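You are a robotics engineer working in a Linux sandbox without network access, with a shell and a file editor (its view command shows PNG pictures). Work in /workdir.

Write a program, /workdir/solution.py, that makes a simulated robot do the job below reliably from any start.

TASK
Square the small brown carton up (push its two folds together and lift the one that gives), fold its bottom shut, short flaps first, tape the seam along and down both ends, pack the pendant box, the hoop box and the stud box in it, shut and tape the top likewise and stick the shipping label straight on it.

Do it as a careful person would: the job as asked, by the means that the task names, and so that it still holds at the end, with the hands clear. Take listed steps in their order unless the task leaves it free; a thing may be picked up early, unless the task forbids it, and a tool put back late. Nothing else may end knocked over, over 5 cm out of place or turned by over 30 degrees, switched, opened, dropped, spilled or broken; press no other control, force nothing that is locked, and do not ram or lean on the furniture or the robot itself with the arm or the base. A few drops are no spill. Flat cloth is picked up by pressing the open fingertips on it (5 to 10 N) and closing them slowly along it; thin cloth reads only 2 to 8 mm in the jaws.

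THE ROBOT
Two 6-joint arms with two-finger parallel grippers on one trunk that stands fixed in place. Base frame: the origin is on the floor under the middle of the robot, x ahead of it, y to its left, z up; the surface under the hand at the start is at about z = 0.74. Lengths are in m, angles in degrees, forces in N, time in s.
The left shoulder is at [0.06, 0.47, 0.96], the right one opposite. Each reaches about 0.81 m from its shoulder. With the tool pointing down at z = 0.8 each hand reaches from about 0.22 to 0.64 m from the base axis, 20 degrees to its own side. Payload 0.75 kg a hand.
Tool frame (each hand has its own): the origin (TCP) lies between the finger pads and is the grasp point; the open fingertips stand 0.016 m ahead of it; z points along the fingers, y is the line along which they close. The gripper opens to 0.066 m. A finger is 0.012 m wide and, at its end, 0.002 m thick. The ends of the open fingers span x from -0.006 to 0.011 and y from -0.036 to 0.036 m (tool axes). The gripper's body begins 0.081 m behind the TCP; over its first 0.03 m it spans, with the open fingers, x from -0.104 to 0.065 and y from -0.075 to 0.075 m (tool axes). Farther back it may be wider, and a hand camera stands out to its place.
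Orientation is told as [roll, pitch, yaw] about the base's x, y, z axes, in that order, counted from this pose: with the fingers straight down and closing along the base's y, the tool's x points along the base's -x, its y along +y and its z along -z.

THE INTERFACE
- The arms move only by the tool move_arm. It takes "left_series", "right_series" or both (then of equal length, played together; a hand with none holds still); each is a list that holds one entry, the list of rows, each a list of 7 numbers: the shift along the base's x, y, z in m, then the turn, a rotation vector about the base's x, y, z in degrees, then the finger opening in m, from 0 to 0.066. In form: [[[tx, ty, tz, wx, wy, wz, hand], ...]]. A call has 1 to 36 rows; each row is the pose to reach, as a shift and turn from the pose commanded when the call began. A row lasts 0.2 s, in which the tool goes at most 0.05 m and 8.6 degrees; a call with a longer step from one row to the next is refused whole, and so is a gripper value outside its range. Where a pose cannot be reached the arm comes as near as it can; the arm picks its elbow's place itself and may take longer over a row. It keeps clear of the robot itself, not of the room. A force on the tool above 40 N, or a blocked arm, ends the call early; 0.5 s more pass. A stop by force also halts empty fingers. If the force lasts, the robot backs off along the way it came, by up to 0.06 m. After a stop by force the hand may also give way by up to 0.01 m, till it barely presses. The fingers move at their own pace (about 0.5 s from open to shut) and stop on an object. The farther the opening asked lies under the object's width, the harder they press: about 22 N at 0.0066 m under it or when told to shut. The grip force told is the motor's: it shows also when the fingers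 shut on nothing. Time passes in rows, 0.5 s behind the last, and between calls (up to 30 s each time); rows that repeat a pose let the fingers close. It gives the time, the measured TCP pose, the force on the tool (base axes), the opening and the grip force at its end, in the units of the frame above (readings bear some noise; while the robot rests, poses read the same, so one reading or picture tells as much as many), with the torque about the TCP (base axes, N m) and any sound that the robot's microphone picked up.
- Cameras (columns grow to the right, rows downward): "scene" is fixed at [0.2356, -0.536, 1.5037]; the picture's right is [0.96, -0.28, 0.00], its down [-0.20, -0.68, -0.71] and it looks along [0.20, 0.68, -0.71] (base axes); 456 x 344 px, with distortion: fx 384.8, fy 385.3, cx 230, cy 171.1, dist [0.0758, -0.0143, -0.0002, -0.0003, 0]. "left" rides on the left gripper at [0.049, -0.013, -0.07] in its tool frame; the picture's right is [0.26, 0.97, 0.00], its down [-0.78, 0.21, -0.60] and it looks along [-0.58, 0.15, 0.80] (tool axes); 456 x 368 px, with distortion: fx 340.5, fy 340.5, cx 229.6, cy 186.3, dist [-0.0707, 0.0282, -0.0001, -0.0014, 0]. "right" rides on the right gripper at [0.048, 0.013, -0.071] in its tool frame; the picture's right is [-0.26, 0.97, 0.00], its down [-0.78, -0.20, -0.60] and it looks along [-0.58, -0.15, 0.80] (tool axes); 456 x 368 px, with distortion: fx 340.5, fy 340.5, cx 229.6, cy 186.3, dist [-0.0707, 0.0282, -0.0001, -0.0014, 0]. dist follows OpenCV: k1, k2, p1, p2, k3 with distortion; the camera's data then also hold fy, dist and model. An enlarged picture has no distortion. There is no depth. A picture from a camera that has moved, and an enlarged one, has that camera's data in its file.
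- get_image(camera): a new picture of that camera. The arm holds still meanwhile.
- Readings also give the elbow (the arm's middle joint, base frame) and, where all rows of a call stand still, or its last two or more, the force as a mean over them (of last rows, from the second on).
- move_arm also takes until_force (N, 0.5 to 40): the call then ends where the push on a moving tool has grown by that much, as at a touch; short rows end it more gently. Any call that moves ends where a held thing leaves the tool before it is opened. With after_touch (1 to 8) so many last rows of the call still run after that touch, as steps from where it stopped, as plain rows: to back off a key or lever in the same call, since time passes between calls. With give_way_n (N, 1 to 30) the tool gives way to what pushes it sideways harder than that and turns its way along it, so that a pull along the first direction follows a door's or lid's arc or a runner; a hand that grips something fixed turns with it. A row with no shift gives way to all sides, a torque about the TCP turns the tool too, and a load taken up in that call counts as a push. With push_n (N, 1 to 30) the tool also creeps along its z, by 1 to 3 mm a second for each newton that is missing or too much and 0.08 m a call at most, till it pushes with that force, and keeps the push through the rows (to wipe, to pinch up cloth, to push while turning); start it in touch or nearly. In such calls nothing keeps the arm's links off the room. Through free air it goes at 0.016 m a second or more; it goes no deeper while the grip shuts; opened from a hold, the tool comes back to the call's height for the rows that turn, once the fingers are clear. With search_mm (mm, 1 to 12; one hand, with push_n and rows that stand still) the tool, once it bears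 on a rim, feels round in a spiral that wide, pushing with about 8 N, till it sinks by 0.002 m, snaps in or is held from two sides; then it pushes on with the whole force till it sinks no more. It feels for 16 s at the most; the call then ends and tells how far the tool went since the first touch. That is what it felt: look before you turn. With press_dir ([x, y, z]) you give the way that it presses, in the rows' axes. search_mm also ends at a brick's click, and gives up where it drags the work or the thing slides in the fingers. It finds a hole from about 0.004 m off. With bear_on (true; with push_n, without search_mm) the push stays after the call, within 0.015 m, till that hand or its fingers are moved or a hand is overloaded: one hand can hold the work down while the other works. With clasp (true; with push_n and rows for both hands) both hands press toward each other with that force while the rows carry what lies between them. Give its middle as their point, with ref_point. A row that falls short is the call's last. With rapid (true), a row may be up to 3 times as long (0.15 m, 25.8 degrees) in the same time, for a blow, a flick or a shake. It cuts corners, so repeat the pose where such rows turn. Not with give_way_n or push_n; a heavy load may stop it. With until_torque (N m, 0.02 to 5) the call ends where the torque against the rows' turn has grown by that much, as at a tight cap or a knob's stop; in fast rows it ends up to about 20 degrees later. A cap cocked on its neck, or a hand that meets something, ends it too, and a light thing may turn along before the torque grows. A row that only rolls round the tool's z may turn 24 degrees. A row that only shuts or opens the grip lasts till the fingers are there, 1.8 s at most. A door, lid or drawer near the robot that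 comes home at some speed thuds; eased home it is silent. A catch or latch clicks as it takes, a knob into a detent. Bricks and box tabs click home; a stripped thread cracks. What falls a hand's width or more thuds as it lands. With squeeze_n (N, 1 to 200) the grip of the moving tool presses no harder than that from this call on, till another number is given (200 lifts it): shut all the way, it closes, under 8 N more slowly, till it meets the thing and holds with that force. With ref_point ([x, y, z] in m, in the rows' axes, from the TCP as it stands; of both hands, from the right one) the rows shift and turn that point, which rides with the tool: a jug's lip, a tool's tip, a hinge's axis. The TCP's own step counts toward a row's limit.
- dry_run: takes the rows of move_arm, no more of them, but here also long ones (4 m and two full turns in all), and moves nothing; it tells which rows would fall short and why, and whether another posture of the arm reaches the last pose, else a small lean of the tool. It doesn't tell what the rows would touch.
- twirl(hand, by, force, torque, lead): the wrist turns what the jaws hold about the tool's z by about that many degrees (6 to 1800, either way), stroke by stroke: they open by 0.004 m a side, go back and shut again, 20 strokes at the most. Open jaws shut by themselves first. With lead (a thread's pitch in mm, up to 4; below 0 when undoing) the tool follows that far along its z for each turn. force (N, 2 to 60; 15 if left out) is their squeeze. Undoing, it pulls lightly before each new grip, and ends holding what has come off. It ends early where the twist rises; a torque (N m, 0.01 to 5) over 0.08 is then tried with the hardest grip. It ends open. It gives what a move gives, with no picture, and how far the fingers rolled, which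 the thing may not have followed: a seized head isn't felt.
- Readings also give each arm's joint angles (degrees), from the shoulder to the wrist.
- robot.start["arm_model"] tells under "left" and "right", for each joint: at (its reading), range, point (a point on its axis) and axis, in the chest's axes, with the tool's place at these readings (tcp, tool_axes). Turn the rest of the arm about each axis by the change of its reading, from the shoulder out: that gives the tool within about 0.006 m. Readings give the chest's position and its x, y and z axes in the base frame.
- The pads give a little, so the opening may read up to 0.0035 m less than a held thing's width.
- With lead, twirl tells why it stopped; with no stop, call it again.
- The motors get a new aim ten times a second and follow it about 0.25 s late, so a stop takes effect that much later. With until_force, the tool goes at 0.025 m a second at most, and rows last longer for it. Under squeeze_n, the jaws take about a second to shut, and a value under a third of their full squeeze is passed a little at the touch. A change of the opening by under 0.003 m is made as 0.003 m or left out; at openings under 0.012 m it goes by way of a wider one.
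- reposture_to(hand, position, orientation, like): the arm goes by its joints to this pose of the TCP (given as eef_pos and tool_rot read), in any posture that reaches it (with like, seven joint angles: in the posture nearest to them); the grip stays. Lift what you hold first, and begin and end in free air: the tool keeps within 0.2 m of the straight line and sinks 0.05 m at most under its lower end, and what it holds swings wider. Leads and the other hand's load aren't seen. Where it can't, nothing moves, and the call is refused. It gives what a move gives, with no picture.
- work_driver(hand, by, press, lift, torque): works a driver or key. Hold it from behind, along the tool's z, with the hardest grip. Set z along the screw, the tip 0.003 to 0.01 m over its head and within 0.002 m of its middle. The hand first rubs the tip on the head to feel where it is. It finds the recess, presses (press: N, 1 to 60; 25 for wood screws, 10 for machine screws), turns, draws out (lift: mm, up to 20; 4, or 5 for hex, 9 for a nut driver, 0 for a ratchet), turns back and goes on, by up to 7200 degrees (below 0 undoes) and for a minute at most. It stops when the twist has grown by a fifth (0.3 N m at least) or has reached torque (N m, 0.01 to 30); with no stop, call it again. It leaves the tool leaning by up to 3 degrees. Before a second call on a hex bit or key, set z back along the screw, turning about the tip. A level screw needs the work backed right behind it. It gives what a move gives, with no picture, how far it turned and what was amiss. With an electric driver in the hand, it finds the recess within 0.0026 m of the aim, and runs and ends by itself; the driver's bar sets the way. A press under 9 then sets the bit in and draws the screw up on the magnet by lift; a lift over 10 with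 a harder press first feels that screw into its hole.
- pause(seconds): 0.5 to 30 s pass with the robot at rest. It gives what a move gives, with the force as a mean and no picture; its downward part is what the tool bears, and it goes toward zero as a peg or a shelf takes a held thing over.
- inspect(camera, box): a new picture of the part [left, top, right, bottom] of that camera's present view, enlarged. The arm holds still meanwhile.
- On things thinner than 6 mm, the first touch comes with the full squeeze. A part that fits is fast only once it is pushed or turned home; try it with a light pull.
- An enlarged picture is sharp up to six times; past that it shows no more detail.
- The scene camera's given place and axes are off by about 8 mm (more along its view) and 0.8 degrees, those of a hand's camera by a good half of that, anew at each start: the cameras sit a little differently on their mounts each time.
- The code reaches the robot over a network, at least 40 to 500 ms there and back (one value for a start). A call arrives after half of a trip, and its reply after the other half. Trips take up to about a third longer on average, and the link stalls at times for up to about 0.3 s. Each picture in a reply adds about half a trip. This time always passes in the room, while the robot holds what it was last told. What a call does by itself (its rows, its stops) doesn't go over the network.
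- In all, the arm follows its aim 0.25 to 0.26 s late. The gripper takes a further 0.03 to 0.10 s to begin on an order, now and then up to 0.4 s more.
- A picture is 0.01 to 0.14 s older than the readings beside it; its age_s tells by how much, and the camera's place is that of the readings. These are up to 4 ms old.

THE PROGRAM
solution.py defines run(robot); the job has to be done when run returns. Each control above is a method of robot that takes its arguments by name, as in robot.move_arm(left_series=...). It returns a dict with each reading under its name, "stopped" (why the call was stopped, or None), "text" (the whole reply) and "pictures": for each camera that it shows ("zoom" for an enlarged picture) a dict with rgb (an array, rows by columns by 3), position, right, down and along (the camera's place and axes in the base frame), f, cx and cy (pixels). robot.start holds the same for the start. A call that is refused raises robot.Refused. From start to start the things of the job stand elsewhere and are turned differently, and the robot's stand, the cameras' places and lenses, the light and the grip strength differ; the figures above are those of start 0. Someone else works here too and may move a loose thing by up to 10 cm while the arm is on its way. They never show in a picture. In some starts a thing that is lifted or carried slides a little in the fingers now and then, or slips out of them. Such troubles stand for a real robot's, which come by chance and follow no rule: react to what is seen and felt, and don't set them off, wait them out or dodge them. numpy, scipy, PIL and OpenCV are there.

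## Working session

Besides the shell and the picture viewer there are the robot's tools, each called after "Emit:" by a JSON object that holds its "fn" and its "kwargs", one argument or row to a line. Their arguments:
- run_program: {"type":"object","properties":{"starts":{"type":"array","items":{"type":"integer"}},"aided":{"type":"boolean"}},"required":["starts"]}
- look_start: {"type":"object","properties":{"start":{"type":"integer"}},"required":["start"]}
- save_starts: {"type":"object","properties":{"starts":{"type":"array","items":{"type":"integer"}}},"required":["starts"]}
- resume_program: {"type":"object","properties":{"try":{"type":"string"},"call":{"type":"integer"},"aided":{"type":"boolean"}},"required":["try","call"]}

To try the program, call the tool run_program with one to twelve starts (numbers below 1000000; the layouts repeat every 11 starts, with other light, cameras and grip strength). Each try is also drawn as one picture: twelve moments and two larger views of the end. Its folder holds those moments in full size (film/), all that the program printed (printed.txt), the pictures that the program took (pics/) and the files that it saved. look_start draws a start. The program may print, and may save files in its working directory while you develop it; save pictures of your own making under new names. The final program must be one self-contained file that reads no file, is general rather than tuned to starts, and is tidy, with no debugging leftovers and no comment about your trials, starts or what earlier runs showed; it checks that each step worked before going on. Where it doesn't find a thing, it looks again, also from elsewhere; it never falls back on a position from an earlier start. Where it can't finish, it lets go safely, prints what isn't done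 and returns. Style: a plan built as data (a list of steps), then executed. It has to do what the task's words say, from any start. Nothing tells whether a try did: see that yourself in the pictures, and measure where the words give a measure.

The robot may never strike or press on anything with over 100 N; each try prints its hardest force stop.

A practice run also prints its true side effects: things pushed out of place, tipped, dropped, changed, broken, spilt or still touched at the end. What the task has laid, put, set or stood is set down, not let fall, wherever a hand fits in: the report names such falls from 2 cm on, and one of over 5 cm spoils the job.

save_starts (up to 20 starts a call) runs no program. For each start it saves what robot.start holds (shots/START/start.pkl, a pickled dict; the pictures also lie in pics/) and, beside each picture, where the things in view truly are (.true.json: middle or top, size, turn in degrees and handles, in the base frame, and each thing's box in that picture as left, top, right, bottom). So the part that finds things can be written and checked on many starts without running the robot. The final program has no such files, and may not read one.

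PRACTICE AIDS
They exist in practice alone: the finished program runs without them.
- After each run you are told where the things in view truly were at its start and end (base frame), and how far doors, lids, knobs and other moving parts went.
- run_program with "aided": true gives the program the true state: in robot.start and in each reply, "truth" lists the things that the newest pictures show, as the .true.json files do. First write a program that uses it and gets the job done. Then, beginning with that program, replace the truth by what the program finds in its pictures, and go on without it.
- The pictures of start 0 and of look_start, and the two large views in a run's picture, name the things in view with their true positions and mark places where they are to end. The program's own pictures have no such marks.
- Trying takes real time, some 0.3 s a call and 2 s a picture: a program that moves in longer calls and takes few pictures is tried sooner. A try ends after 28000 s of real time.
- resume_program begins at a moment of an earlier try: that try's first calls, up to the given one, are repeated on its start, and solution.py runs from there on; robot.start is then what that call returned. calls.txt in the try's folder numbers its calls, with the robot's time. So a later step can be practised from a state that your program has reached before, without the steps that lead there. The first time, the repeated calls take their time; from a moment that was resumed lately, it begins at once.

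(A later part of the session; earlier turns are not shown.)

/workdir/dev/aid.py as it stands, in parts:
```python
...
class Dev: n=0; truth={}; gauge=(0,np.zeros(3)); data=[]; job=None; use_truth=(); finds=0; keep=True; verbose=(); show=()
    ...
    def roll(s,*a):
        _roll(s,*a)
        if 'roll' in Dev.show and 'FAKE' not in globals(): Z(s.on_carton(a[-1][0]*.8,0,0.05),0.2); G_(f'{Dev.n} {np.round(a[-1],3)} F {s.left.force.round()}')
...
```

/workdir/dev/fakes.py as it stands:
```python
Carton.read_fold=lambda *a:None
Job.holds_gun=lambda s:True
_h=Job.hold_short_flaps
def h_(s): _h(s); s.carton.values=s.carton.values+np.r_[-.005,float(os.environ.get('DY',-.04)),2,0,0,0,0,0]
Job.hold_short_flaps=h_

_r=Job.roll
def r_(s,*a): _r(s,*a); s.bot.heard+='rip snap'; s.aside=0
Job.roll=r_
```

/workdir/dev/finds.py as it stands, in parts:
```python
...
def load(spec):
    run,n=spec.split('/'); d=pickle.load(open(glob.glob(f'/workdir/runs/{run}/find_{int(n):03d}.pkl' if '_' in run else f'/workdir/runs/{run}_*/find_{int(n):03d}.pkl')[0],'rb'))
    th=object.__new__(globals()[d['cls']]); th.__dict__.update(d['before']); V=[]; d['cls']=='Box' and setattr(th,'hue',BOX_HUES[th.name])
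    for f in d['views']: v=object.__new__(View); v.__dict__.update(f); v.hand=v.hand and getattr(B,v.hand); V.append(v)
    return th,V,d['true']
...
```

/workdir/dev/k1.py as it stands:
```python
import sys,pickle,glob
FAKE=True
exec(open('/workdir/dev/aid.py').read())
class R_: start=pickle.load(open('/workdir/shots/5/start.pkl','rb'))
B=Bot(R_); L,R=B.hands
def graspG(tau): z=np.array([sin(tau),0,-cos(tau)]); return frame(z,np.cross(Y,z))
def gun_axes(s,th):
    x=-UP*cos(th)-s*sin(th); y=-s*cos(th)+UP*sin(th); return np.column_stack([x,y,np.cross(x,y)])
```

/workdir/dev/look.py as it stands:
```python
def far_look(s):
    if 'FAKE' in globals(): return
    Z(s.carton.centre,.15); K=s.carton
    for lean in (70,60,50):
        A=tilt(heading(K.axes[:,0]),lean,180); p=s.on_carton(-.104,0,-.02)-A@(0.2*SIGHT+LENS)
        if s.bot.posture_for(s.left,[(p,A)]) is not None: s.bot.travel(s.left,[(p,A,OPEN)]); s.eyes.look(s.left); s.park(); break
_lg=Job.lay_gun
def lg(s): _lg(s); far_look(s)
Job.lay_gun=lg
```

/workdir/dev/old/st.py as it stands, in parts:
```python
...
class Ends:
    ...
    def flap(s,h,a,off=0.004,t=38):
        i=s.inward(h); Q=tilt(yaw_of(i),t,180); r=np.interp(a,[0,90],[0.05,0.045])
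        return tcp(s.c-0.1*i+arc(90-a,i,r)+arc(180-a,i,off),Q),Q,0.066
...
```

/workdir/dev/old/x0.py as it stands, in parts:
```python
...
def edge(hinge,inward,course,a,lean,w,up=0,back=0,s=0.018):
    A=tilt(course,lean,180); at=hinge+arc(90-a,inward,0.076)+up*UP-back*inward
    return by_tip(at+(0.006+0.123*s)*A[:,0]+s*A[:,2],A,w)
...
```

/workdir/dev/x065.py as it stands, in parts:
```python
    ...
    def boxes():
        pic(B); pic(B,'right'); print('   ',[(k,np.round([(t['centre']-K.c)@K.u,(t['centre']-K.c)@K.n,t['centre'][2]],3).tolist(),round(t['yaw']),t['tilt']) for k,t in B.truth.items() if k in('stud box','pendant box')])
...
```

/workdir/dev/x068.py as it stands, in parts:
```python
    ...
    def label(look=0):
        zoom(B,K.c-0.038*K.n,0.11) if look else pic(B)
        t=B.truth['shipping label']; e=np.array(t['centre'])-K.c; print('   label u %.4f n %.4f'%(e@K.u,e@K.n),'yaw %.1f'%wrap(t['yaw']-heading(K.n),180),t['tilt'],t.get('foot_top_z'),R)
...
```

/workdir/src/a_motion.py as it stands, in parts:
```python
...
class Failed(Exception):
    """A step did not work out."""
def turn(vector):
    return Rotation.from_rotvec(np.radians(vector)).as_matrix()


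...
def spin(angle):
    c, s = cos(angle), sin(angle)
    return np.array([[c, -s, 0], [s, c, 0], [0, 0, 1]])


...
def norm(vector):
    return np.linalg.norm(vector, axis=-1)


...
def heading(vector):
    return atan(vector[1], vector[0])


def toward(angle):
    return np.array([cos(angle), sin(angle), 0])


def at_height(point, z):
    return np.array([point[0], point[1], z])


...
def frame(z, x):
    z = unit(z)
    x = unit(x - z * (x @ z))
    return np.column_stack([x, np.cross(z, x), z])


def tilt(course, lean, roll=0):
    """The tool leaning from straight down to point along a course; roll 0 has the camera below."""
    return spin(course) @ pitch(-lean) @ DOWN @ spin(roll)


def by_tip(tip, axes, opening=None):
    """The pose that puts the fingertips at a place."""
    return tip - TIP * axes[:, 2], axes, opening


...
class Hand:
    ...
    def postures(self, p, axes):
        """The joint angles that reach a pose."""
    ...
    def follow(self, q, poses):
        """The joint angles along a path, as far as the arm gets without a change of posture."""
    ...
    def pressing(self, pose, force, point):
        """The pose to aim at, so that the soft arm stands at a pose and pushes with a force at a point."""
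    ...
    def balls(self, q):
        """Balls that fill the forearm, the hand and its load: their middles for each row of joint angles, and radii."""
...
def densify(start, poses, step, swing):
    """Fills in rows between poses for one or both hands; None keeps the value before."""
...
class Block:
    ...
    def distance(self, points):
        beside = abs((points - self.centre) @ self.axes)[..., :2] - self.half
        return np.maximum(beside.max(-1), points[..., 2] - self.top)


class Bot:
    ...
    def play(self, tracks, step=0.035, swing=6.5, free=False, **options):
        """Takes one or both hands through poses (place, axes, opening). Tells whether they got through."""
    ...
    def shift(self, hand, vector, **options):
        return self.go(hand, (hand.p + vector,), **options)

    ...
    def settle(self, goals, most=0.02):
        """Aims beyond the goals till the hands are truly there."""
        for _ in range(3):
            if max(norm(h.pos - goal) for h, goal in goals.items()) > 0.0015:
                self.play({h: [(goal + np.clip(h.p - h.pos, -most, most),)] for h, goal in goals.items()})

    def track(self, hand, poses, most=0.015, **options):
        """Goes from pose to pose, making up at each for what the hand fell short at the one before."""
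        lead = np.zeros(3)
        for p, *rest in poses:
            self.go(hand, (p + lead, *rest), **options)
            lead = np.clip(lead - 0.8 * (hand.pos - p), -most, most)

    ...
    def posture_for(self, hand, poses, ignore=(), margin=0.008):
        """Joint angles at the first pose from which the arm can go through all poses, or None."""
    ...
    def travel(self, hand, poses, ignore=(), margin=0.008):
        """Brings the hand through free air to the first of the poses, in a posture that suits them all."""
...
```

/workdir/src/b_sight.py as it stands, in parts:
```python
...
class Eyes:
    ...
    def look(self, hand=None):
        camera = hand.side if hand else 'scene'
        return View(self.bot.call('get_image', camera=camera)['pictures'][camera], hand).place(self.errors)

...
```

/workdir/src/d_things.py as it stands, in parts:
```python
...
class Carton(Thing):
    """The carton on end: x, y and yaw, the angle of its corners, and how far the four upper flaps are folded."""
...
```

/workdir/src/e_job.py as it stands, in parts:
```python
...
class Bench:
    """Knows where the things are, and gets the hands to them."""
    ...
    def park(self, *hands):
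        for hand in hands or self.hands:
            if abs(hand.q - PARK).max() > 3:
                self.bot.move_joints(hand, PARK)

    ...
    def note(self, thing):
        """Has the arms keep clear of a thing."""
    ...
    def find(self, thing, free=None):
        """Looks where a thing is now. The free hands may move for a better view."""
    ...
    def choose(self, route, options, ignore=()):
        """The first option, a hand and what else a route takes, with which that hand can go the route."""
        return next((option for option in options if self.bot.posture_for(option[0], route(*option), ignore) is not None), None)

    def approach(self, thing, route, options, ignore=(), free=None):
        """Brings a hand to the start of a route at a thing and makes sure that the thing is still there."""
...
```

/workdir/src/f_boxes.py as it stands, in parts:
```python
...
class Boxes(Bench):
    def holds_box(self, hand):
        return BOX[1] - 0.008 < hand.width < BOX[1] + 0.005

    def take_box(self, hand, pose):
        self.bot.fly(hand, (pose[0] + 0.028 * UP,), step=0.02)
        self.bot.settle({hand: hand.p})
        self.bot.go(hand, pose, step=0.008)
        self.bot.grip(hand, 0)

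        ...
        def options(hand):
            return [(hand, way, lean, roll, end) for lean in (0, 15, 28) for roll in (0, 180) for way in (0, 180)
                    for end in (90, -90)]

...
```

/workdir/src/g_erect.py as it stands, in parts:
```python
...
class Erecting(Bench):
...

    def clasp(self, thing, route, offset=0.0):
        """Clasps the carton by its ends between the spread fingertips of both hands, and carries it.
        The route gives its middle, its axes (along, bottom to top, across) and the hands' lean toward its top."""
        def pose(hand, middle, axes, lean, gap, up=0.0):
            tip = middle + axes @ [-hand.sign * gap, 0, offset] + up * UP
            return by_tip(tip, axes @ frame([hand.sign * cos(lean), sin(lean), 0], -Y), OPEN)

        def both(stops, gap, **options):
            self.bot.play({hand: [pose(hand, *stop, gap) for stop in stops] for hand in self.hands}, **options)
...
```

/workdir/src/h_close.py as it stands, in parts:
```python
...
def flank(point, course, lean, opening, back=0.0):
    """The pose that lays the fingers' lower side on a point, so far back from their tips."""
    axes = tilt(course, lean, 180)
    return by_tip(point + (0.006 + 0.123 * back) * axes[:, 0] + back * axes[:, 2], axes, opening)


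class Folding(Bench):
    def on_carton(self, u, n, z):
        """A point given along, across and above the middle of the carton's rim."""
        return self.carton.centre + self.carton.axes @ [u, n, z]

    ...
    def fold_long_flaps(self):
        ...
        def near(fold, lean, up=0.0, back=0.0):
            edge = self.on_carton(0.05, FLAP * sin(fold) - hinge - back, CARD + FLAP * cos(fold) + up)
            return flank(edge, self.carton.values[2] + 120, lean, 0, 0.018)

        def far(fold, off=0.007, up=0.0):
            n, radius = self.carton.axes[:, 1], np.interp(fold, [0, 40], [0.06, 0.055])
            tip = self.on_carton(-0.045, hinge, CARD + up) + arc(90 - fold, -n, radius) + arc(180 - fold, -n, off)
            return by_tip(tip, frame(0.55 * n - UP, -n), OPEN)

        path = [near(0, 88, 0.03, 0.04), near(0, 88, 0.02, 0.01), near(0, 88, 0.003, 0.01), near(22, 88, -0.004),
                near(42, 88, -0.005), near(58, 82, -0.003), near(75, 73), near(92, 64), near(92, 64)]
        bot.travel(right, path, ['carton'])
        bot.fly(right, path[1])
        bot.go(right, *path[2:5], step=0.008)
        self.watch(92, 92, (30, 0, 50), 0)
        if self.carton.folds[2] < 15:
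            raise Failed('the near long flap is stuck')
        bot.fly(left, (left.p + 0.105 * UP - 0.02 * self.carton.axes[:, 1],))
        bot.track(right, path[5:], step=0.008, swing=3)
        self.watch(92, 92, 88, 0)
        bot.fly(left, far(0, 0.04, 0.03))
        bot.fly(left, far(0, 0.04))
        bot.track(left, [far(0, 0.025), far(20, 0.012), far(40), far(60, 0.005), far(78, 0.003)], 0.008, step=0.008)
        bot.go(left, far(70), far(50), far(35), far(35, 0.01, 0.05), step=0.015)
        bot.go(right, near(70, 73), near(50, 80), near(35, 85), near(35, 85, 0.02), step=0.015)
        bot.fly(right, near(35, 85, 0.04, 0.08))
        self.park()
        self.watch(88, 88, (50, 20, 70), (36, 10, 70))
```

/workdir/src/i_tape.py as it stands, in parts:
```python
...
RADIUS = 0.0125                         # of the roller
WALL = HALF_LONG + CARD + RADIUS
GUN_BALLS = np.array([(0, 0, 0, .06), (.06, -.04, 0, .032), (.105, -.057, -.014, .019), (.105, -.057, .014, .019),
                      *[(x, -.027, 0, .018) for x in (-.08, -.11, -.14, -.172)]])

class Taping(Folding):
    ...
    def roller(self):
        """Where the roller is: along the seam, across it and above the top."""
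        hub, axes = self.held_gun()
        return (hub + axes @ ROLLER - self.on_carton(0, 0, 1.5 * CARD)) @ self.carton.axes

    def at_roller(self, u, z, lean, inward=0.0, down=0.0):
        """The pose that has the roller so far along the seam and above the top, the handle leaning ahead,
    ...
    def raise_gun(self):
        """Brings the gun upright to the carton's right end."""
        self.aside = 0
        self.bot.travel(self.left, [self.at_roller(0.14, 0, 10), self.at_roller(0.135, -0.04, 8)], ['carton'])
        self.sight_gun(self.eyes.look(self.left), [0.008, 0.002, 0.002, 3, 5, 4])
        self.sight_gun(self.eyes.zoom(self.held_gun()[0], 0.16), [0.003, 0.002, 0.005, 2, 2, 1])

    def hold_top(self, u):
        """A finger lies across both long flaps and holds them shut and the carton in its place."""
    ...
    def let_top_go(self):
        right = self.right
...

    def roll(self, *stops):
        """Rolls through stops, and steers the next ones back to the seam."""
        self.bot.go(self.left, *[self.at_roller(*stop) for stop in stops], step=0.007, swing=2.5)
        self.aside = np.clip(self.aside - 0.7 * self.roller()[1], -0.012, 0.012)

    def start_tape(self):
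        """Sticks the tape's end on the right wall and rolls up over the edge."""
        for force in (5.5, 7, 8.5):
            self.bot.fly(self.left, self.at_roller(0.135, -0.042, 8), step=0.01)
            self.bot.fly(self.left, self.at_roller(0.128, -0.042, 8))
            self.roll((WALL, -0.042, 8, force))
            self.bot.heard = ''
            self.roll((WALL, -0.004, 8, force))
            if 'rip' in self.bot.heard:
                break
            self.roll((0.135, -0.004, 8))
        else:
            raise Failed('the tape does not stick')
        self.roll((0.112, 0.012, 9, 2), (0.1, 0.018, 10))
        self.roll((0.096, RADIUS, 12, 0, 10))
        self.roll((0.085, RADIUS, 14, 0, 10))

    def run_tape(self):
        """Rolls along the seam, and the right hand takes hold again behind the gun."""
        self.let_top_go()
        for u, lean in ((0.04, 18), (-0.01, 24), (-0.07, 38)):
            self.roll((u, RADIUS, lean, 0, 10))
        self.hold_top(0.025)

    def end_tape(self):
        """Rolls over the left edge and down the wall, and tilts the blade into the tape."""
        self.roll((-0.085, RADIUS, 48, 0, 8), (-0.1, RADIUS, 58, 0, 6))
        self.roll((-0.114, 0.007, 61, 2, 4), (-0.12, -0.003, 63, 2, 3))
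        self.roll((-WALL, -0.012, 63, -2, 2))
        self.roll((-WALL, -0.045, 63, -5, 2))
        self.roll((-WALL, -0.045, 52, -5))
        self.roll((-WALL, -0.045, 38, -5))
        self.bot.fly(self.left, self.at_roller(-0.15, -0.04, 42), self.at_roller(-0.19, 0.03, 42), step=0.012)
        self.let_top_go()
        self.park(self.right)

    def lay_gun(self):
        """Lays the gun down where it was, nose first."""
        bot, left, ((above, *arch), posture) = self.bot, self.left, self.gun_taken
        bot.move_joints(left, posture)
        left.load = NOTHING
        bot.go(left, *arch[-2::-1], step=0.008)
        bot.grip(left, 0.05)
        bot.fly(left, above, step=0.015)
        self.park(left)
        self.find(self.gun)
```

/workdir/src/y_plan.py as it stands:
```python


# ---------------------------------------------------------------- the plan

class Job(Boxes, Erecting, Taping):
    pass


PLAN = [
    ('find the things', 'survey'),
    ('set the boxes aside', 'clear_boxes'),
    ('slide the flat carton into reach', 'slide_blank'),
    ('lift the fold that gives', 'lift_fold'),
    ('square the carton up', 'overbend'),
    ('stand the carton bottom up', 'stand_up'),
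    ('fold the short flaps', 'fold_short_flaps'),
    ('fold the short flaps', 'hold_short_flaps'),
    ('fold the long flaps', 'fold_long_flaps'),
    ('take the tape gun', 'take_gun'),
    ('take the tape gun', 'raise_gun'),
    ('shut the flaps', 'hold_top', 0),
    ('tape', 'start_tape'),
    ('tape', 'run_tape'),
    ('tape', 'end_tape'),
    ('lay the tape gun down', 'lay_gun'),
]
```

```bash
cd /workdir
python3 - <<'E'
s=open('/workdir/src/i_tape.py').read()
a=s.index('    def roll(self'); b=s.index('    def lay_gun(')
s=s[:a]+'''    def roll(self, *stops):
        """Rolls through stops. Away from the walls, it steers the next ones back to the seam."""
        self.bot.go(self.left, *[self.at_roller(*stop) for stop in stops], step=0.007, swing=2.5)
        if not any(stops[-1][3:4]):
            self.aside = np.clip(self.aside - 0.7 * self.roller()[1], -0.012, 0.012)

    def tape_wall(self, end, lean, start, stop, forces):
        """Rolls over an end wall, and again harder unless the tape is heard to come off its roll."""
        for force in forces:
            self.roll((end * 0.13, start, lean))
            self.bot.heard = ''
            self.roll((end * WALL, start, lean, end * force))
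            self.roll((end * WALL, stop, lean, end * force))
            if 'rip' in self.bot.heard:
                return force
            self.roll((end * 0.135, stop, lean))
        raise Failed('the tape does not stick to the wall')

    def start_tape(self):
        """Sticks the tape's end on the right wall and rolls up over the edge."""
        self.bot.fly(self.left, self.at_roller(0.135, -TAB, 8), step=0.01)
        self.tape_wall(1, 8, -TAB, -0.006, (6.3, 7.5, 9))
        self.roll((0.112, 0.012, 9, 2), (0.1, 0.018, 10))
        self.roll((0.096, RADIUS, 12, 0, 10))
        self.roll((0.085, RADIUS, 14, 0, 10))

    def run_tape(self):
        """Rolls along the seam, and the right hand takes hold again behind the gun."""
        self.let_top_go()
        for u, lean in ((0.04, 18), (-0.01, 24), (-0.07, 38)):
            self.roll((u, RADIUS, lean, 0, 10))
        self.hold_top(0.025)

    def end_tape(self):
        """Rolls over the left edge and down the wall, and tilts the blade into the tape."""
        self.roll((-0.078, RADIUS, 50, 0, 7), (-0.09, RADIUS, 58, 0, 5), (-0.11, 0.003, 61), (-0.122, -0.003, 63))
        force = self.tape_wall(-1, 63, -0.018, -TAB, (7.5, 9, 10.5))
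        for lean in (50, 38, 30):
            if 'snap' not in self.bot.heard:
                self.roll((-WALL, -TAB, lean, -force))
        if 'snap' not in self.bot.heard:
            raise Failed('the tape is not cut')
        self.bot.fly(self.left, self.at_roller(-0.15, -0.04, 42), self.at_roller(-0.19, 0.03, 42), step=0.012)
        self.let_top_go()
        self.park(self.right)

'''+s[b:]
s=s.replace("WALL = HALF_LONG + CARD + RADIUS\n","WALL = HALF_LONG + CARD + RADIUS\nTAB = 0.052                             # how far the tape goes down the ends\n")
s=s.replace("self.at_roller(0.135, -0.04, 8)], ['carton'])","self.at_roller(0.135, -TAB, 8)], ['carton'])")
open('/workdir/src/i_tape.py','w').write(s)

s=open('/workdir/src/g_erect.py').read()
a=s.index('    def clasp(self')
open('/workdir/src/g_erect.py','w').write(s[:a].rstrip()+'\n')
open('/workdir/src/g_move.py','w').write('''

# ---------------------------------------------------------------- carrying the carton

LIFT = 0.018    # the carton is carried this far over the table


def rolled(place, angle):
    """A stop for the carton on the table, rolled from its side onto its top flaps (90) or its bottom (-90):
    its middle, its axes (along, bottom to top, across) and the hands' lean toward its top."""
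    height = (LONG_RIM + (FLAP if angle > 0 else CARD / 2)) * abs(sin(angle)) + (HALF_WIDE + CARD) * cos(angle)
    return at_height(place, TABLE + height), spin(place[2]) @ turn(-angle * X), np.interp(angle, [-90, 0], [-20, 15])


def carried(stops):
    """From the first of the stops to the last, by way of all of them lifted."""
    return [stops[0], *[(middle + LIFT * UP, *rest) for middle, *rest in stops], stops[-1]]


class Carrying(Bench):
    def at_end(self, hand, stop, gap=HALF_LONG + CARD, offset=0.0, up=0.0):
        middle, axes, lean = stop
        tip = middle + axes @ [-hand.sign * gap, 0, offset] + up * UP
        return by_tip(tip, axes @ frame([hand.sign * cos(lean), sin(lean), 0], -Y), OPEN)

    def clasp(self, thing, route, offset=0.0):
        """Clasps the carton by its ends between the spread fingertips of both hands, and takes it along a route."""
        def pose(hand, stop, gap, up=0.0):
            return self.at_end(hand, stop, gap, offset, up)

        def both(stops, gap, up=0.0, **options):
            self.bot.play({hand: [pose(hand, stop, gap, up) for stop in stops] for hand in self.hands}, **options)

        wall = HALF_LONG + CARD
        for _ in range(4):
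            stops = route()
            for hand in self.hands:
                self.bot.travel(hand, [pose(hand, stops[0], wall + 0.06, 0.04), *[pose(hand, stop, wall) for stop in stops]],
                                [thing.name, 'label', 'tape gun'], 0.002)
            self.find(thing)
            if all(norm(pose(hand, route()[0], wall + 0.06, 0.04)[0] - hand.p) < 0.02 for hand in self.hands):
                break
        first, *stops = route()
        both([first], wall + 0.04, free=True)
        both([first], wall + 0.022, free=True, step=0.01)
        both([first], wall - 0.011, free=True, step=0.008)
        tips = [hand.pos + TIP * hand.rot[:, 2] for hand in self.hands]
        gap = (tips[1] - tips[0]) @ first[1][:, 0] / 2
        for hand in self.hands:
            hand.p = pose(hand, first, gap)[0]
        both(stops[:-1], gap, step=0.015, swing=5)
        both(stops[-1:], gap, step=0.004)
        both(stops[-1:], gap + 0.022, step=0.006, free=True)
        both(stops[-1:], wall + 0.05, 0.03, step=0.012, free=True)

    def work_place(self):
        """Where both hands reach all flaps and the gun can pass: x, y and yaw."""
        return np.array([max(0.4, self.edge + 0.125), 0.145, -104])

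    def pack_place(self):
        """Where the right hand reaches into the carton."""
        return np.array([np.clip(self.label.tip[0] - 0.11, self.edge + 0.07, 0.37), -0.02, -90])

    def stand_up(self):
        """Stands the open carton on its top flaps, with its bottom up."""
        blank, place = self.blank, self.work_place()

        def route():
            middle = blank.centre + CARD * UP + arc(blank.values[3], blank.axes[:, 0], HALF_WIDE)
            start = np.array([max(middle[0], 0.335), place[1], -90])
            return carried([(middle, blank.axes, 15), *[rolled(start + (place - start) * angle / 90, angle) for angle in range(0, 91, 10)]])

        self.clasp(blank, route, 0.022)
        self.carton.values = np.r_[place, 90, 0, 0, 0, 0]
        self.find(self.carton)

    def turn_over(self):
        """Turns the carton onto its taped bottom."""
        carton, place = self.carton, self.pack_place()
        clear = np.array([min(0.37, self.label.tip[0] - 0.155), 0.1, -90])
        self.clasp(carton, lambda: carried([rolled(carton.values, 90), *[rolled(clear, angle) for angle in range(90, -91, -10)],
                                            rolled(place, -90)]))
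        carton.legs, carton.values = False, np.r_[place, 90, 0, 0, 0, 0]
        self.find(carton)

    def shove(self, place):
        """Sets the carton down elsewhere, the same way up."""
        carton, angle = self.carton, 90 if self.carton.legs else -90
        self.clasp(carton, lambda: carried([rolled(carton.values, angle), rolled(place, angle)]))
        carton.values = np.r_[place, carton.values[3:]]
        self.find(carton)

    def place_for_folding(self):
        if np.any(abs(self.carton.values[:3] - self.work_place()) > [0.02, 0.025, 7]):
            self.shove(self.work_place())

    def place_for_taping(self):
        place = self.work_place() + [-0.005, -0.04, 3]
        for _ in range(3):
            if np.any(abs(self.carton.values[:3] - place) > [0.02, 0.018, 6]):
                self.shove(place)
''')
open('/workdir/src/j_pack.py','w').write('''

# ---------------------------------------------------------------- packing

FLOOR = 2 * CARD        # of the carton, over the table
PACK_LEAN = 22          # the hand leans so, since its body would else land on the far flap


class Packing(Boxes, Folding):
    def in_carton(self, u, z, bank=0.0, opening=None):
        """The pose inside the carton, with the hand banked so that its body keeps to the middle."""
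        n = self.carton.axes[:, 1]
        return at_height(self.on_carton(u, 0.028, 0), z), turn(-bank * n) @ tilt(heading(n), PACK_LEAN), opening

    def push_box(self, side):
        """Pushes the box beside the fingers against an end wall, by opening them."""
        bot, right, low = self.bot, self.right, LID + FLOOR + 0.003
        bot.fly(right, self.in_carton(0.018 * side, low + 0.034, 3 * side), step=0.008)
        bot.fly(right, self.in_carton(-0.02 * side, low + 0.034, -5 * side, 0.008), step=0.01)
        bot.settle({right: right.p})
        bot.go(right, self.in_carton(-0.022 * side, low, -5 * side), step=0.006)
        bot.go(right, self.in_carton(0, low, 0, OPEN), step=0.002)
        bot.track(right, [self.in_carton(0.01 * side, low, side)] * 2, 0.005, step=0.003)
        bot.go(right, self.in_carton(0, low, 0, 0.05), step=0.005)

    def pack(self, name, side):
        """Sets a box into the carton: at its right end (1), its left end (-1) or between them (0)."""
        bot, right, box, high = self.bot, self.right, self.boxes[name], self.carton.level + FLAP + 0.062

        def route(hand, way):
            axes, grip = tilt(box.values[2] + way, PACK_LEAN), at_height(box.centre, LID) + 0.008 * toward(box.values[2] + way)
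            beside, facing, _ = self.in_carton(0.2, LID + 0.02)
            return [(grip + 0.08 * UP + 0.03 * axes[:, 0], axes, OPEN), (grip, axes), (at_height(grip, LID + 0.06), axes),
                    (at_height(beside, LID + 0.06), facing), (at_height(beside, high),), self.in_carton(0.026 * side, high, 6 * side),
                    self.in_carton(0.026 * side, LID + FLOOR, 6 * side)]

        self.park(self.left)
        self.find(self.carton, [right])
        _, poses = self.approach(box, route, [(right, 0), (right, 180)], [*self.boxes, 'carton'], [right])
        self.take_box(right, poses[1])
        low = right.pos[2] + FLOOR + 0.002
        bot.fly(right, *poses[2:4])
        if not self.holds_box(right):
            raise Failed(f'the {name} is not in the hand')
        del bot.blocks[name]
        bot.fly(right, *poses[4:6])
        for z in (high - 0.045, high - 0.075):
            bot.fly(right, self.in_carton(0.026 * side, z, 6 * side), step=0.012)
        bot.track(right, [self.in_carton(0.026 * side, z, 6 * side) for z in (low + 0.06, low + 0.042, low + 0.015, low)], 0.006, step=0.008)
        bot.grip(right, OPEN if side else 0.062)
        if side:
            self.push_box(side)
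        bot.fly(right, self.in_carton(0, low + 0.04), step=0.008)
        bot.fly(right, self.in_carton(0, high), step=0.02)
''')
open('/workdir/src/k_label.py','w').write('''

# ---------------------------------------------------------------- the label

BITE = 0.012            # how far the fingers take the label's free end
LABEL_ASIDE = 0.038     # of its middle from the seam, so that it lies on one flap
PEEL = [(0.008, 0.008), (0, 0.02), (-0.01, 0.04), (-0.03, 0.07)]    # the fingertips' way: inward and up


class Labelling(Carrying, Folding):
    def peel_route(self, hand, roll, *_):
        along, axes = self.label.axes[:, 0], tilt(self.label.values[2], 62, roll)
        return [by_tip(self.label.tip + (BITE + inward) * along + up * UP, axes, None if up or inward else 0.024)
                for inward, up in ((-0.06, 0.04), (-0.035, 0), (0, 0), *PEEL)]

    def over_label(self, hand, flap, u, up):
        """A point over the label's place, so far from its middle toward the hand that brings it."""
        return self.on_carton(-hand.sign * u, flap * LABEL_ASIDE, 1.5 * CARD + up)

    def lay_route(self, hand, roll, flap):
        """The label hangs from the fingers: its far end lands first, and the rest is laid down about it."""
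        back = -hand.sign * self.carton.axes[:, 0]
        return [by_tip(self.over_label(hand, flap, -LABEL[0] / 2, up) + arc(rise, back, LABEL[0] - BITE), tilt(heading(-back), lean, roll))
                for up, rise, lean in ((0.04, 35, 62), (0.01, 35, 62), (0, 35, 62), (0, 26, 63), (0, 18, 65), (0, 10, 67), (0, 3, 68))]

    def press_pose(self, hand, flap, u, up):
        """The pose of the other hand."""
        return by_tip(self.over_label(hand, flap, u, up), tilt(heading(-hand.sign * self.carton.axes[:, 0]), 35, 180), 0.03)

    def label_way(self):
        """The hand, its roll and the flap with which the label can be brought to the carton as it stands."""
        def works(hand, roll, flap):
            other = self.hands[hand is self.left]
            routes = ((hand, self.peel_route(hand, roll), ['label']), (hand, self.lay_route(hand, roll, flap), ['carton']),
                      (other, [self.press_pose(hand, flap, u, up) for u, up in ((-0.03, 0.06), (-0.03, 0), (0.035, 0))], ['carton']))
            return all(self.bot.posture_for(*route, 0.012) is not None for route in routes)

        self.note(self.carton)
        return next((way for way in itertools.product((self.right, self.left), (90, -90), (-1, 1)) if works(*way)), None)

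    def place_for_label(self):
        """Moves the carton, if it stands where the hand must be to take the label."""
        carton, values = self.carton, self.carton.values
        if self.label_way():
            return
        places = [np.array([x, y, -90]) for x in np.arange(max(self.edge + 0.08, 0.31), 0.43, 0.03) for y in np.arange(-0.15, 0.25, 0.03)]
        for place in sorted(places, key=lambda place: norm(place[:2] - values[:2])):
            free = self.bot.blocks['label'].distance(at_height(place, TABLE) + [[0.08, y, 0] for y in (-0.1, 0, 0.1)]).min() > 0.04
            carton.values = np.r_[place, values[3:]]
            if free and self.label_way() and all(self.bot.posture_for(hand, [self.at_end(hand, rolled(place, -90), gap) for gap in (0.16, 0.1)],
                                                                      ['carton']) is not None for hand in self.hands):
                carton.values = values
                self.note(carton)
                return self.shove(place)
        raise Failed('the label and the carton cannot both be reached')

    def take_label(self):
        """Pinches the label's free end and peels it off its feeder."""
        bot, self.way = self.bot, self.label_way()
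        self.park()
        bot.grip(self.way[0], 0.024)
        hand, poses = self.approach(self.label, self.peel_route, [self.way])
        bot.fly(hand, poses[1], step=0.012)
        bot.settle({hand: hand.p})
        bot.track(hand, [(poses[1][0] / 2 + poses[2][0] / 2,), poses[2]], 0.006, step=0.006)
        bot.grip(hand, 0)
        bot.go(hand, *poses[3:], step=0.005)

    def stick_label(self):
        """Lays the label on a flap. The other hand presses it on, which also frees it from the fingers."""
        bot, (hand, roll, flap) = self.bot, self.way
        other = self.hands[hand is self.left]

        def press(u):
            bot.go(other, self.press_pose(hand, flap, u, 0.015), step=0.012)
            bot.go(other, other.pressing(self.press_pose(hand, flap, u, 0), -12 * UP, self.over_label(hand, flap, u, 0)), step=0.005)

        def lift():
            bot.go(other, (other.pos + 0.015 * UP, other.rot), step=0.008)

        hand.load = np.array([[0, 0, 0.05, 0.03], [0, 0, 0.08, 0.03]])
        _, poses = self.approach(self.carton, self.lay_route, [self.way], free=[other])
        hand.load = NOTHING
        bot.fly(hand, poses[1], step=0.01)
        bot.track(hand, poses[1:], 0.006, step=0.005)
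        bot.travel(other, [self.press_pose(hand, flap, u, up) for u, up in ((-0.03, 0.06), (-0.03, 0), (0.035, 0))], ['carton'])
        bot.fly(other, self.press_pose(hand, flap, -0.03, 0.02))
        press(-0.03)
        lift()
        press(0.003)
        bot.grip(hand, 0.012)
        back = -hand.sign * self.carton.axes[:, 0]
        bot.shift(hand, 0.05 * back, step=0.004)
        bot.fly(hand, (hand.p + 0.04 * back + 0.04 * UP,))
        for u in (0.02, 0.036, -0.015, -0.038):
            lift()
            press(u)
        lift()
        bot.fly(other, (other.p + 0.05 * UP,))
        self.park()
''')
open('/workdir/src/y_plan.py','w').write('''

# ---------------------------------------------------------------- the plan

class Job(Erecting, Taping, Packing, Labelling):
    pass


FOLD = [('place_for_folding',), ('fold_short_flaps',), ('hold_short_flaps',), ('fold_long_flaps',)]
TAPE = [('place_for_taping',), ('take_gun',), ('raise_gun',), ('hold_top', 0), ('start_tape',), ('run_tape',), ('end_tape',), ('lay_gun',)]
STAGES = [
    ('find the things', [('survey',)]),
    ('set the boxes aside', [('clear_boxes',)]),
    ('square the carton up', [('slide_blank',), ('lift_fold',), ('overbend',)]),
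    ('stand the carton bottom up', [('stand_up',)]),
    ('fold the bottom shut', FOLD),
    ('tape the bottom', TAPE),
    ('turn the carton over', [('turn_over',)]),
    ('pack the pendant box', [('pack', 'pendant box', 1)]),
    ('pack the hoop box', [('pack', 'hoop box', -1)]),
    ('pack the stud box', [('pack', 'stud box', 0)]),
    ('fold the top shut', FOLD),
    ('tape the top', TAPE),
    ('stick the label on', [('place_for_label',), ('take_label',), ('stick_label',)]),
]
PLAN = [(what, *step) for what, steps in STAGES for step in steps]
''')
E
cat > dev/x.py <<'E'
E
python3 - <<'E'
FAKE=True
exec(open('/workdir/dev/aid.py').read())
print([(k,p[1]) for k,p in enumerate(PLAN)])
E
python3 dev/fake.py 5 0 2 9 2>&1 | cut -c1-260
```

```text
[(0, 'survey'), (1, 'clear_boxes'), (2, 'slide_blank'), (3, 'lift_fold'), (4, 'overbend'), (5, 'stand_up'), (6, 'place_for_folding'), (7, 'fold_short_flaps'), (8, 'hold_short_flaps'), (9, 'fold_long_flaps'), (10, 'place_for_taping'), (11, 'take_gun'), (12, 'raise_gun'), (13, 'hold_top'), (14, 'start_tape'), (15, 'run_tape'), (16, 'end_tape'), (17, 'lay_gun'), (18, 'turn_over'), (19, 'pack'), (20, 'pack'), (21, 'pack'), (22, 'place_for_folding'), (23, 'fold_short_flaps'), (24, 'hold_short_flaps'), (25, 'fold_long_flaps'), (26, 'place_for_taping'), (27, 'take_gun'), (28, 'raise_gun'), (29, 'hold_top'), (30, 'start_tape'), (31, 'run_tape'), (32, 'end_tape'), (33, 'lay_gun'), (34, 'place_for_label'), (35, 'take_label'), (36, 'stick_label')]
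-- 5 edge 0.180 tip [ 0.468 -0.05 ] leaflet 0.62 display 0.44
STOP ('turn_over',) Failed('the left hand has no posture for [0.432 0.281 0.906]') g_move.py:81 g_move.py:38 a_motion.py:366
   calls 252 rows 781 pics 70 12s
-- 0 edge 0.245 tip [ 0.491 -0.066] leaflet 0.62 display 0.49
   lay_gun {'lay_gun:156 l leaflet': 0}
   turn_over {'both:32 l tape gun': 2}
STOP ('fold_long_flaps',) Failed('the right hand has no posture for [0.272 0.081 0.948]') h_close.py:81 a_motion.py:366
   calls 396 rows 1274 pics 92 16s
-- 2 edge 0.290 tip [ 0.574 -0.08 ] leaflet 0.62 display 0.53
   stand_up {'both:32 l tape gun': 0}
   turn_over {'both:32 l tape gun': -4}
STOP ('fold_long_flaps',) Failed('the right hand has no posture for [0.287 0.081 0.948]') h_close.py:81 a_motion.py:366
   calls 409 rows 1295 pics 94 19s
-- 9 edge 0.225 tip [0.613 0.084] leaflet 0.62 display 0.47
STOP ('fold_long_flaps',) Failed('the right hand has no posture for [0.272 0.081 0.948]') h_close.py:81 a_motion.py:366
   calls 393 rows 1257 pics 88 18s
```

```bash
cd /workdir && cat >> dev/aid.py <<'E'
def why(bot,hand,poses,ignore=(),margin=0.008):
    dense=densify([(poses[0][0],poses[0][1],0)],[poses],0.03,8)[0]; qs=hand.postures(*poses[0][:2])
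    if not qs: print('   why: no ik at first pose',poses[0][0])
    for q in qs:
        path=np.array(hand.follow(q,dense)); m,r=hand.balls(path)
        c={n:(round(1000*d.min()),*map(int,np.unravel_index(d.argmin(),d.shape))) for n,b in bot.blocks.items() if n not in ignore for d in [b.distance(m)-r] if d.min()<margin}
        print('   why:',hand.side,len(path),'of',len(dense),'q',path.min(0).round(),path.max(0).round(),c)
_tr=Bot.travel
def tr(s,h,poses,*a):
    if s.posture_for(h,poses,*a) is None: why(s,h,poses,*a)
    return _tr(s,h,poses,*a)
Bot.travel=tr
_ap=Bench.approach
def ap(s,thing,route,options,ignore=(),**k):
    if s.choose(route,options,(thing.name,*ignore)) is None:
        for o in options[:4]: why(s.bot,o[0],route(*o),(thing.name,*ignore))
    return _ap(s,thing,route,options,ignore,**k)
Bench.approach=ap
E
sed -i 's/\[\*self.boxes, .carton.\], \[right\])/[*self.boxes, '"'"'carton'"'"'], free=[right])/' src/j_pack.py
python3 dev/fake.py 5 0  2>&1 | cut -c1-260; python3 - <<'E'
exec(open('/workdir/dev/k1.py').read())
print(L.limits)
E
```

```text
-- 5 edge 0.180 tip [ 0.468 -0.05 ] leaflet 0.62 display 0.44
   why: left 51 of 51 q [   0.   15.  105.   71.   60. -171.] [ 32.  44. 149. 121.  95.  41.] {}
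   why: left 11 of 51 q [   0.   17.  105. -109.  -87. -170.] [  13.   38.  142.  -80.  -71. -139.] {}
STOP ('turn_over',) Failed('the left hand has no posture for [0.432 0.281 0.906]') g_move.py:81 g_move.py:38 <string>:191 a_motion.py:366
   calls 252 rows 781 pics 70 13s
-- 0 edge 0.245 tip [ 0.491 -0.066] leaflet 0.62 display 0.49
   lay_gun {'lay_gun:156 l leaflet': 0}
   turn_over {'both:32 l tape gun': 2}
   why: right 13 of 13 q [  72.   44.   80. -111.   46.  -60.] [ 87.  50.  85. -90.  72. -42.] {'stand': (-18, 3, 10)}
   why: right 13 of 13 q [ 72.  44.  80.  69. -72. 120.] [ 87.  50.  85.  90. -46. 138.] {'stand': (-18, 3, 10)}
STOP ('fold_long_flaps',) Failed('the right hand has no posture for [0.272 0.081 0.948]') h_close.py:81 <string>:191 a_motion.py:366
   calls 396 rows 1274 pics 92 18s
[[-173.  173.]
 [-102.   68.]
 [   4.  176.]
 [-173.  173.]
 [-103.  124.]
 [-173.  173.]]
```

```bash
cd /workdir && python3 - <<'E'
s=open('/workdir/src/h_close.py').read()
s=s.replace('''        path = [near(0, 88, 0.03, 0.04), near(0, 88, 0.02, 0.01), near(0, 88, 0.003, 0.01), near(22, 88, -0.004),
                near(42, 88, -0.005), near(58, 82, -0.003), near(75, 73), near(92, 64), near(92, 64)]
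        bot.travel''','''        def route(hand, lean):
            return [near(0, lean, 0.03, 0.04), near(0, lean, 0.02, 0.01), near(0, lean, 0.003, 0.01), near(22, lean, -0.004),
                    near(42, lean, -0.005), near(58, min(lean, 82), -0.003), near(75, min(lean, 73)), near(92, 64), near(92, 64)]

        _, lean = self.choose(route, [(right, lean) for lean in (88, 82, 76, 70)], ['carton']) or (right, 66)
        path = route(right, lean)
        bot.travel''')
s=s.replace('''        bot.go(right, near(70, 73), near(50, 80), near(35, 85), near(35, 85, 0.02), step=0.015)
        bot.fly(right, near(35, 85, 0.04, 0.08))''','''        bot.go(right, near(70, min(lean, 73)), near(50, min(lean, 80)), near(35, lean), near(35, lean, 0.02), step=0.015)
        bot.fly(right, near(35, lean, 0.05, 0.06))''')
open('/workdir/src/h_close.py','w').write(s)
s=open('/workdir/src/g_move.py').read()
a=s.index('    def pack_place'); b=s.index('    def stand_up')
s=s[:a]+s[b:]
a=s.index('    def turn_over'); b=s.index('    def shove')
s=s[:a]+'''    def turn_over(self):
        """Turns the carton onto its taped bottom."""
        carton, place = self.carton, np.array([min(0.37, self.label.tip[0] - 0.155), 0.1, -90])
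        self.clasp(carton, lambda: carried([rolled(carton.values, 90), *[rolled(place, angle) for angle in range(90, -91, -10)]]))
        carton.legs, carton.values = False, np.r_[place, 90, 0, 0, 0, 0]
        self.find(carton)

'''+s[b:]
a=s.index('    def place_for_folding')
s=s[:a]+'''    def keep_at(self, place, leeway):
        for _ in range(3):
            if np.any(abs(self.carton.values[:3] - place) > leeway):
                self.shove(place)

    def place_for_folding(self):
        self.keep_at(self.work_place(), [0.02, 0.025, 7])

    def place_for_taping(self):
        self.keep_at(self.work_place() + [-0.005, -0.04, 3], [0.02, 0.018, 6])

    def place_for_packing(self):
        self.keep_at(np.array([np.clip(self.label.tip[0] - 0.11, self.edge + 0.07, 0.37), -0.02, -90]), [0.02, 0.02, 7])
'''
open('/workdir/src/g_move.py','w').write(s)
s=open('/workdir/src/y_plan.py').read()
s=s.replace("[('turn_over',)]","[('turn_over',), ('place_for_packing',)]")
open('/workdir/src/y_plan.py','w').write(s)
E
cat > dev/all.sh <<'E'
#!/bin/bash
cd /workdir; python3 dev/fake.py 0 1 2 3 4 5 > /tmp/fa.txt 2>&1 & python3 dev/fake.py 6 7 8 9 10 > /tmp/fb.txt 2>&1; wait; cat /tmp/fa.txt /tmp/fb.txt | cut -c1-${1:-230}
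E
chmod +x dev/all.sh; dev/all.sh
```

```text
-- 0 edge 0.245 tip [ 0.491 -0.066] leaflet 0.62 display 0.49
   lay_gun {'lay_gun:156 l leaflet': 0}
   why: left 45 of 45 q [   0.   17.  105.   71.   68. -170.] [ 15.  44. 145. 120.  93.  41.] {}
   why: left 11 of 45 q [   0.   18.  105. -109.  -87. -172.] [  12.   38.  139.  -81.  -70. -139.] {}
STOP ('turn_over',) Failed('the left hand has no posture for [0.432 0.281 0.906]') g_move.py:76 g_move.py:38 <string>:191 a_motion.py:366
   calls 251 rows 769 pics 68 10s
-- 1 edge 0.200 tip [ 0.492 -0.114] leaflet 0.62 display 0.44
   why: left 45 of 45 q [   0.   17.  105.   71.   68. -170.] [ 15.  44. 145. 120.  92.  41.] {}
   why: left 11 of 45 q [   0.   19.  105. -109.  -87. -172.] [  12.   38.  139.  -81.  -70. -139.] {}
STOP ('turn_over',) Failed('the left hand has no posture for [0.432 0.281 0.906]') g_move.py:76 g_move.py:38 <string>:191 a_motion.py:366
   calls 246 rows 736 pics 66 12s
-- 2 edge 0.290 tip [ 0.574 -0.08 ] leaflet 0.62 display 0.53
   stand_up {'both:32 l tape gun': 0}
   turn_over {'both:32 l tape gun': -4}
STOP ('hold_top', 0) Failed('the right hand cannot reach [0.417 0.099 0.846]') i_tape.py:100 a_motion.py:314 <string>:81 a_motion.py:278 a_motion.py:302
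   calls 469 rows 1418 pics 110 23s
-- 3 edge 0.230 tip [ 0.564 -0.036] leaflet 0.62 display 0.47
   raise_gun {'raise_gun:87 l leaflet': -13}
   lay_gun {'lay_gun:156 l leaflet': -40}
   turn_over {'both:32 l tape gun': 1}
   raise_gun {'raise_gun:87 l leaflet': -37}
STOP ('hold_top', 0) Failed('the right hand cannot reach [0.394 0.093 0.811]') i_tape.py:100 a_motion.py:314 <string>:81 a_motion.py:278 a_motion.py:302
   calls 469 rows 1436 pics 110 22s
-- 4 edge 0.200 tip [0.55  0.062] leaflet 0.62 display 0.44
STOP ('hold_top', 0) Failed('the right hand cannot reach [0.394 0.093 0.811]') i_tape.py:100 a_motion.py:314 <string>:81 a_motion.py:278 a_motion.py:302
   calls 481 rows 1430 pics 114 21s
-- 5 edge 0.180 tip [ 0.468 -0.05 ] leaflet 0.62 display 0.44
   why: left 45 of 46 q [   0.   15.  105.   71.   68. -171.] [ 16.  44. 149. 121.  95.  41.] {}
   why: left 11 of 46 q [   0.   17.  105. -109.  -87. -170.] [  13.   38.  142.  -80.  -71. -139.] {}
STOP ('turn_over',) Failed('the left hand has no posture for [0.432 0.281 0.906]') g_move.py:76 g_move.py:38 <string>:191 a_motion.py:366
   calls 253 rows 780 pics 70 13s
-- 6 edge 0.265 tip [ 0.579 -0.072] leaflet 0.62 display 0.51
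   turn_over {'both:32 l tape gun': -4}
STOP ('hold_top', 0) Failed('the right hand cannot reach [0.394 0.093 0.811]') i_tape.py:100 a_motion.py:314 <string>:81 a_motion.py:278 a_motion.py:302
   calls 453 rows 1382 pics 110 20s
-- 7 edge 0.200 tip [ 0.518 -0.05 ] leaflet 0.62 display 0.44
   turn_over {'both:32 l tape gun': -4}
STOP ('hold_top', 0) Failed('the right hand cannot reach [0.394 0.093 0.811]') i_tape.py:100 a_motion.py:314 <string>:81 a_motion.py:278 a_motion.py:302
   calls 470 rows 1411 pics 109 24s
-- 8 edge 0.200 tip [0.536 0.04 ] leaflet 0.62 display 0.44
STOP ('hold_top', 0) Failed('the right hand cannot reach [0.394 0.093 0.811]') i_tape.py:100 a_motion.py:314 <string>:81 a_motion.py:278 a_motion.py:302
   calls 468 rows 1420 pics 109 22s
-- 9 edge 0.225 tip [0.613 0.084] leaflet 0.62 display 0.47
STOP ('hold_top', 0) Failed('the right hand cannot reach [0.394 0.093 0.811]') i_tape.py:100 a_motion.py:314 <string>:81 a_motion.py:278 a_motion.py:302
   calls 448 rows 1380 pics 104 20s
-- 10 edge 0.200 tip [ 0.527 -0.006] leaflet 0.62 display 0.44
   turn_over {'both:32 l tape gun': -3}
STOP ('hold_top', 0) Failed('the right hand cannot reach [0.394 0.093 0.811]') i_tape.py:100 a_motion.py:314 <string>:81 a_motion.py:278 a_motion.py:302
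   calls 458 rows 1418 pics 108 24s
```

```bash
cd /workdir && python3 - <<'E'
import json,glob
for k in range(11):
    T={}
    for f in sorted(glob.glob(f'shots/{k}/pics/*.true.json')):
        for t in json.load(open(f))['things']: T[t['name']]=t
    t=T.get('leaflet',{}); g=T.get('red tape gun',{})
    print(k,t.get('centre'),t.get('size'),t.get('yaw'),t.get('tilt'),'gun',g.get('centre'),g.get('yaw'))
E
cat > /tmp/t1.py <<'E'
exec(open('/workdir/dev/k1.py').read())
J=object.__new__(Job); J.bot=B; J.left,J.right=J.hands=B.hands; J.carton=Carton('carton'); J.aside=0
for x in (.31,.37):
 for y in (.06,.1,.14):
  for yaw in (-100,-90,-80):
    out=[]
    for h in J.hands:
        stops=carried([rolled(np.array([.395,.1,-101]),90),*[rolled(np.array([x,y,yaw]),a) for a in range(90,-91,-10)]])
        poses=[J.at_end(h,s) for s in stops]; dense=densify([(poses[0][0],poses[0][1],0)],[poses],0.03,8)[0]
        P=max((np.array(h.follow(q,dense)) for q in h.postures(*poses[0][:2])),key=len)
        out.append((len(dense)-len(P),P[:,2].min().round(),P[:,2].max().round(),P[:,4].min().round(),P[:,4].max().round(),P[:,5].min().round(),P[:,5].max().round()))
    print(x,y,yaw,*[np.array(o).astype(int) for o in out])
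J.carton.values=np.r_[.395,.105,-101,90,90,90,90,90]
for legs in (1,0):
  J.carton.legs=legs
  for sw in range(0,51,10):
    print(legs,sw,[ [q.round() for q in R.postures(*flank(J.on_carton(0,n,z),-11+sw,l,0)[:2])][:1] for n,z,l in ((.02,.11,80),(.018,.006,66))])
E
python3 /tmp/t1.py
```

```text
0 None None None None gun None None
1 None None None None gun None None
2 None None None None gun None None
3 None None None None gun None None
4 None None None None gun [0.404, 0.604, 0.769] 10.0
5 None None None None gun None None
6 None None None None gun None None
7 None None None None gun None None
8 None None None None gun None None
9 None None None None gun None None
10 None None None None gun [0.354, 0.504, 0.769] 10.0
0.31 0.06 -100 [   0  108  137   68   90 -163   38] [ 22 113 137  49  76 -74  26]
0.31 0.06 -90 [   0  108  147   66   94 -173   38] [   0  113  132   49   84 -164   26]
0.31 0.06 -80 [   2  108  155   65  103 -173   38] [   0  109  124   49   82 -154   34]
0.31 0.1 -100 [   0  108  139   70   92 -165   38] [ 26 113 129  48  58 -53  26]
0.31 0.1 -90 [   1  108  150   68   95 -172   38] [   0  113  125   49   80 -161   27]
0.31 0.1 -80 [   3  108  159   68  106 -170   38] [   0  103  118   49   79 -150   37]
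0.31 0.14 -100 [   0  108  140   72   93 -166   38] [ 28 113 121  44  50 -42  26]
0.31 0.14 -90 [   1  108  151   70   94 -173   38] [   0  107  118   47   75 -158   29]
0.31 0.14 -80 [   3  108  161   71  104 -171   38] [   0   96  113   49   74 -146   41]
0.37 0.06 -100 [   0  107  125   69   89 -153   38] [   0  113  129   49   82 -166   26]
0.37 0.06 -90 [   0  108  136   65   89 -163   38] [   0  109  122   49   80 -155   33]
0.37 0.06 -80 [   0  108  145   63   93 -172   38] [   0   95  113   49   80 -145   43]
0.37 0.1 -100 [   0  108  127   71   91 -155   38] [   0  113  122   47   77 -163   26]
0.37 0.1 -90 [   0  108  138   67   90 -164   38] [   0  103  116   49   75 -152   35]
0.37 0.1 -80 [   1  108  148   66   95 -171   38] [   0   89  113   49   77 -141   46]
0.37 0.14 -100 [   0  108  128   74   93 -156   38] [   0  105  114   42   71 -161   26]
0.37 0.14 -90 [   0  108  139   70   91 -165   38] [   0   96  113   47   71 -148   38]
0.37 0.14 -80 [   1  108  150   68   95 -172   38] [   0   82  113   49   73 -136   50]
1 0 [[], []]
1 10 [[array([ 76.,  62.,  27., -79.,  77., -94.])], [array([ 75.,  65.,  30., -67.,  75., -91.])]]
1 20 [[array([ 75.,  48.,  53., -84.,  65., -82.])], [array([ 73.,  54.,  53., -72.,  60., -84.])]]
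1 30 [[array([ 73.,  41.,  67., -91.,  53., -75.])], [array([ 72.,  47.,  66., -78.,  48., -80.])]]
1 40 [[array([  70.,   35.,   77., -101.,   41.,  -67.])], [array([ 69.,  42.,  76., -87.,  36., -75.])]]
1 50 [[array([  67.,   31.,   84., -116.,   30.,  -56.])], [array([ 66.,  39.,  82., -99.,  25., -68.])]]
0 0 [[], []]
0 10 [[array([ 76.,  65.,  35., -82.,  76., -82.])], []]
0 20 [[array([ 75.,  54.,  57., -89.,  64., -72.])], [array([ 73.,  61.,  53., -76.,  58., -75.])]]
0 30 [[array([ 73.,  47.,  71., -98.,  53., -63.])], [array([ 72.,  55.,  67., -85.,  47., -69.])]]
0 40 [[array([  70.,   42.,   80., -111.,   44.,  -53.])], [array([ 69.,  50.,  76., -98.,  36., -61.])]]
0 50 [[array([  67.,   39.,   87., -129.,   36.,  -40.])], [array([  66.,   47.,   82., -116.,   27.,  -49.])]]
```

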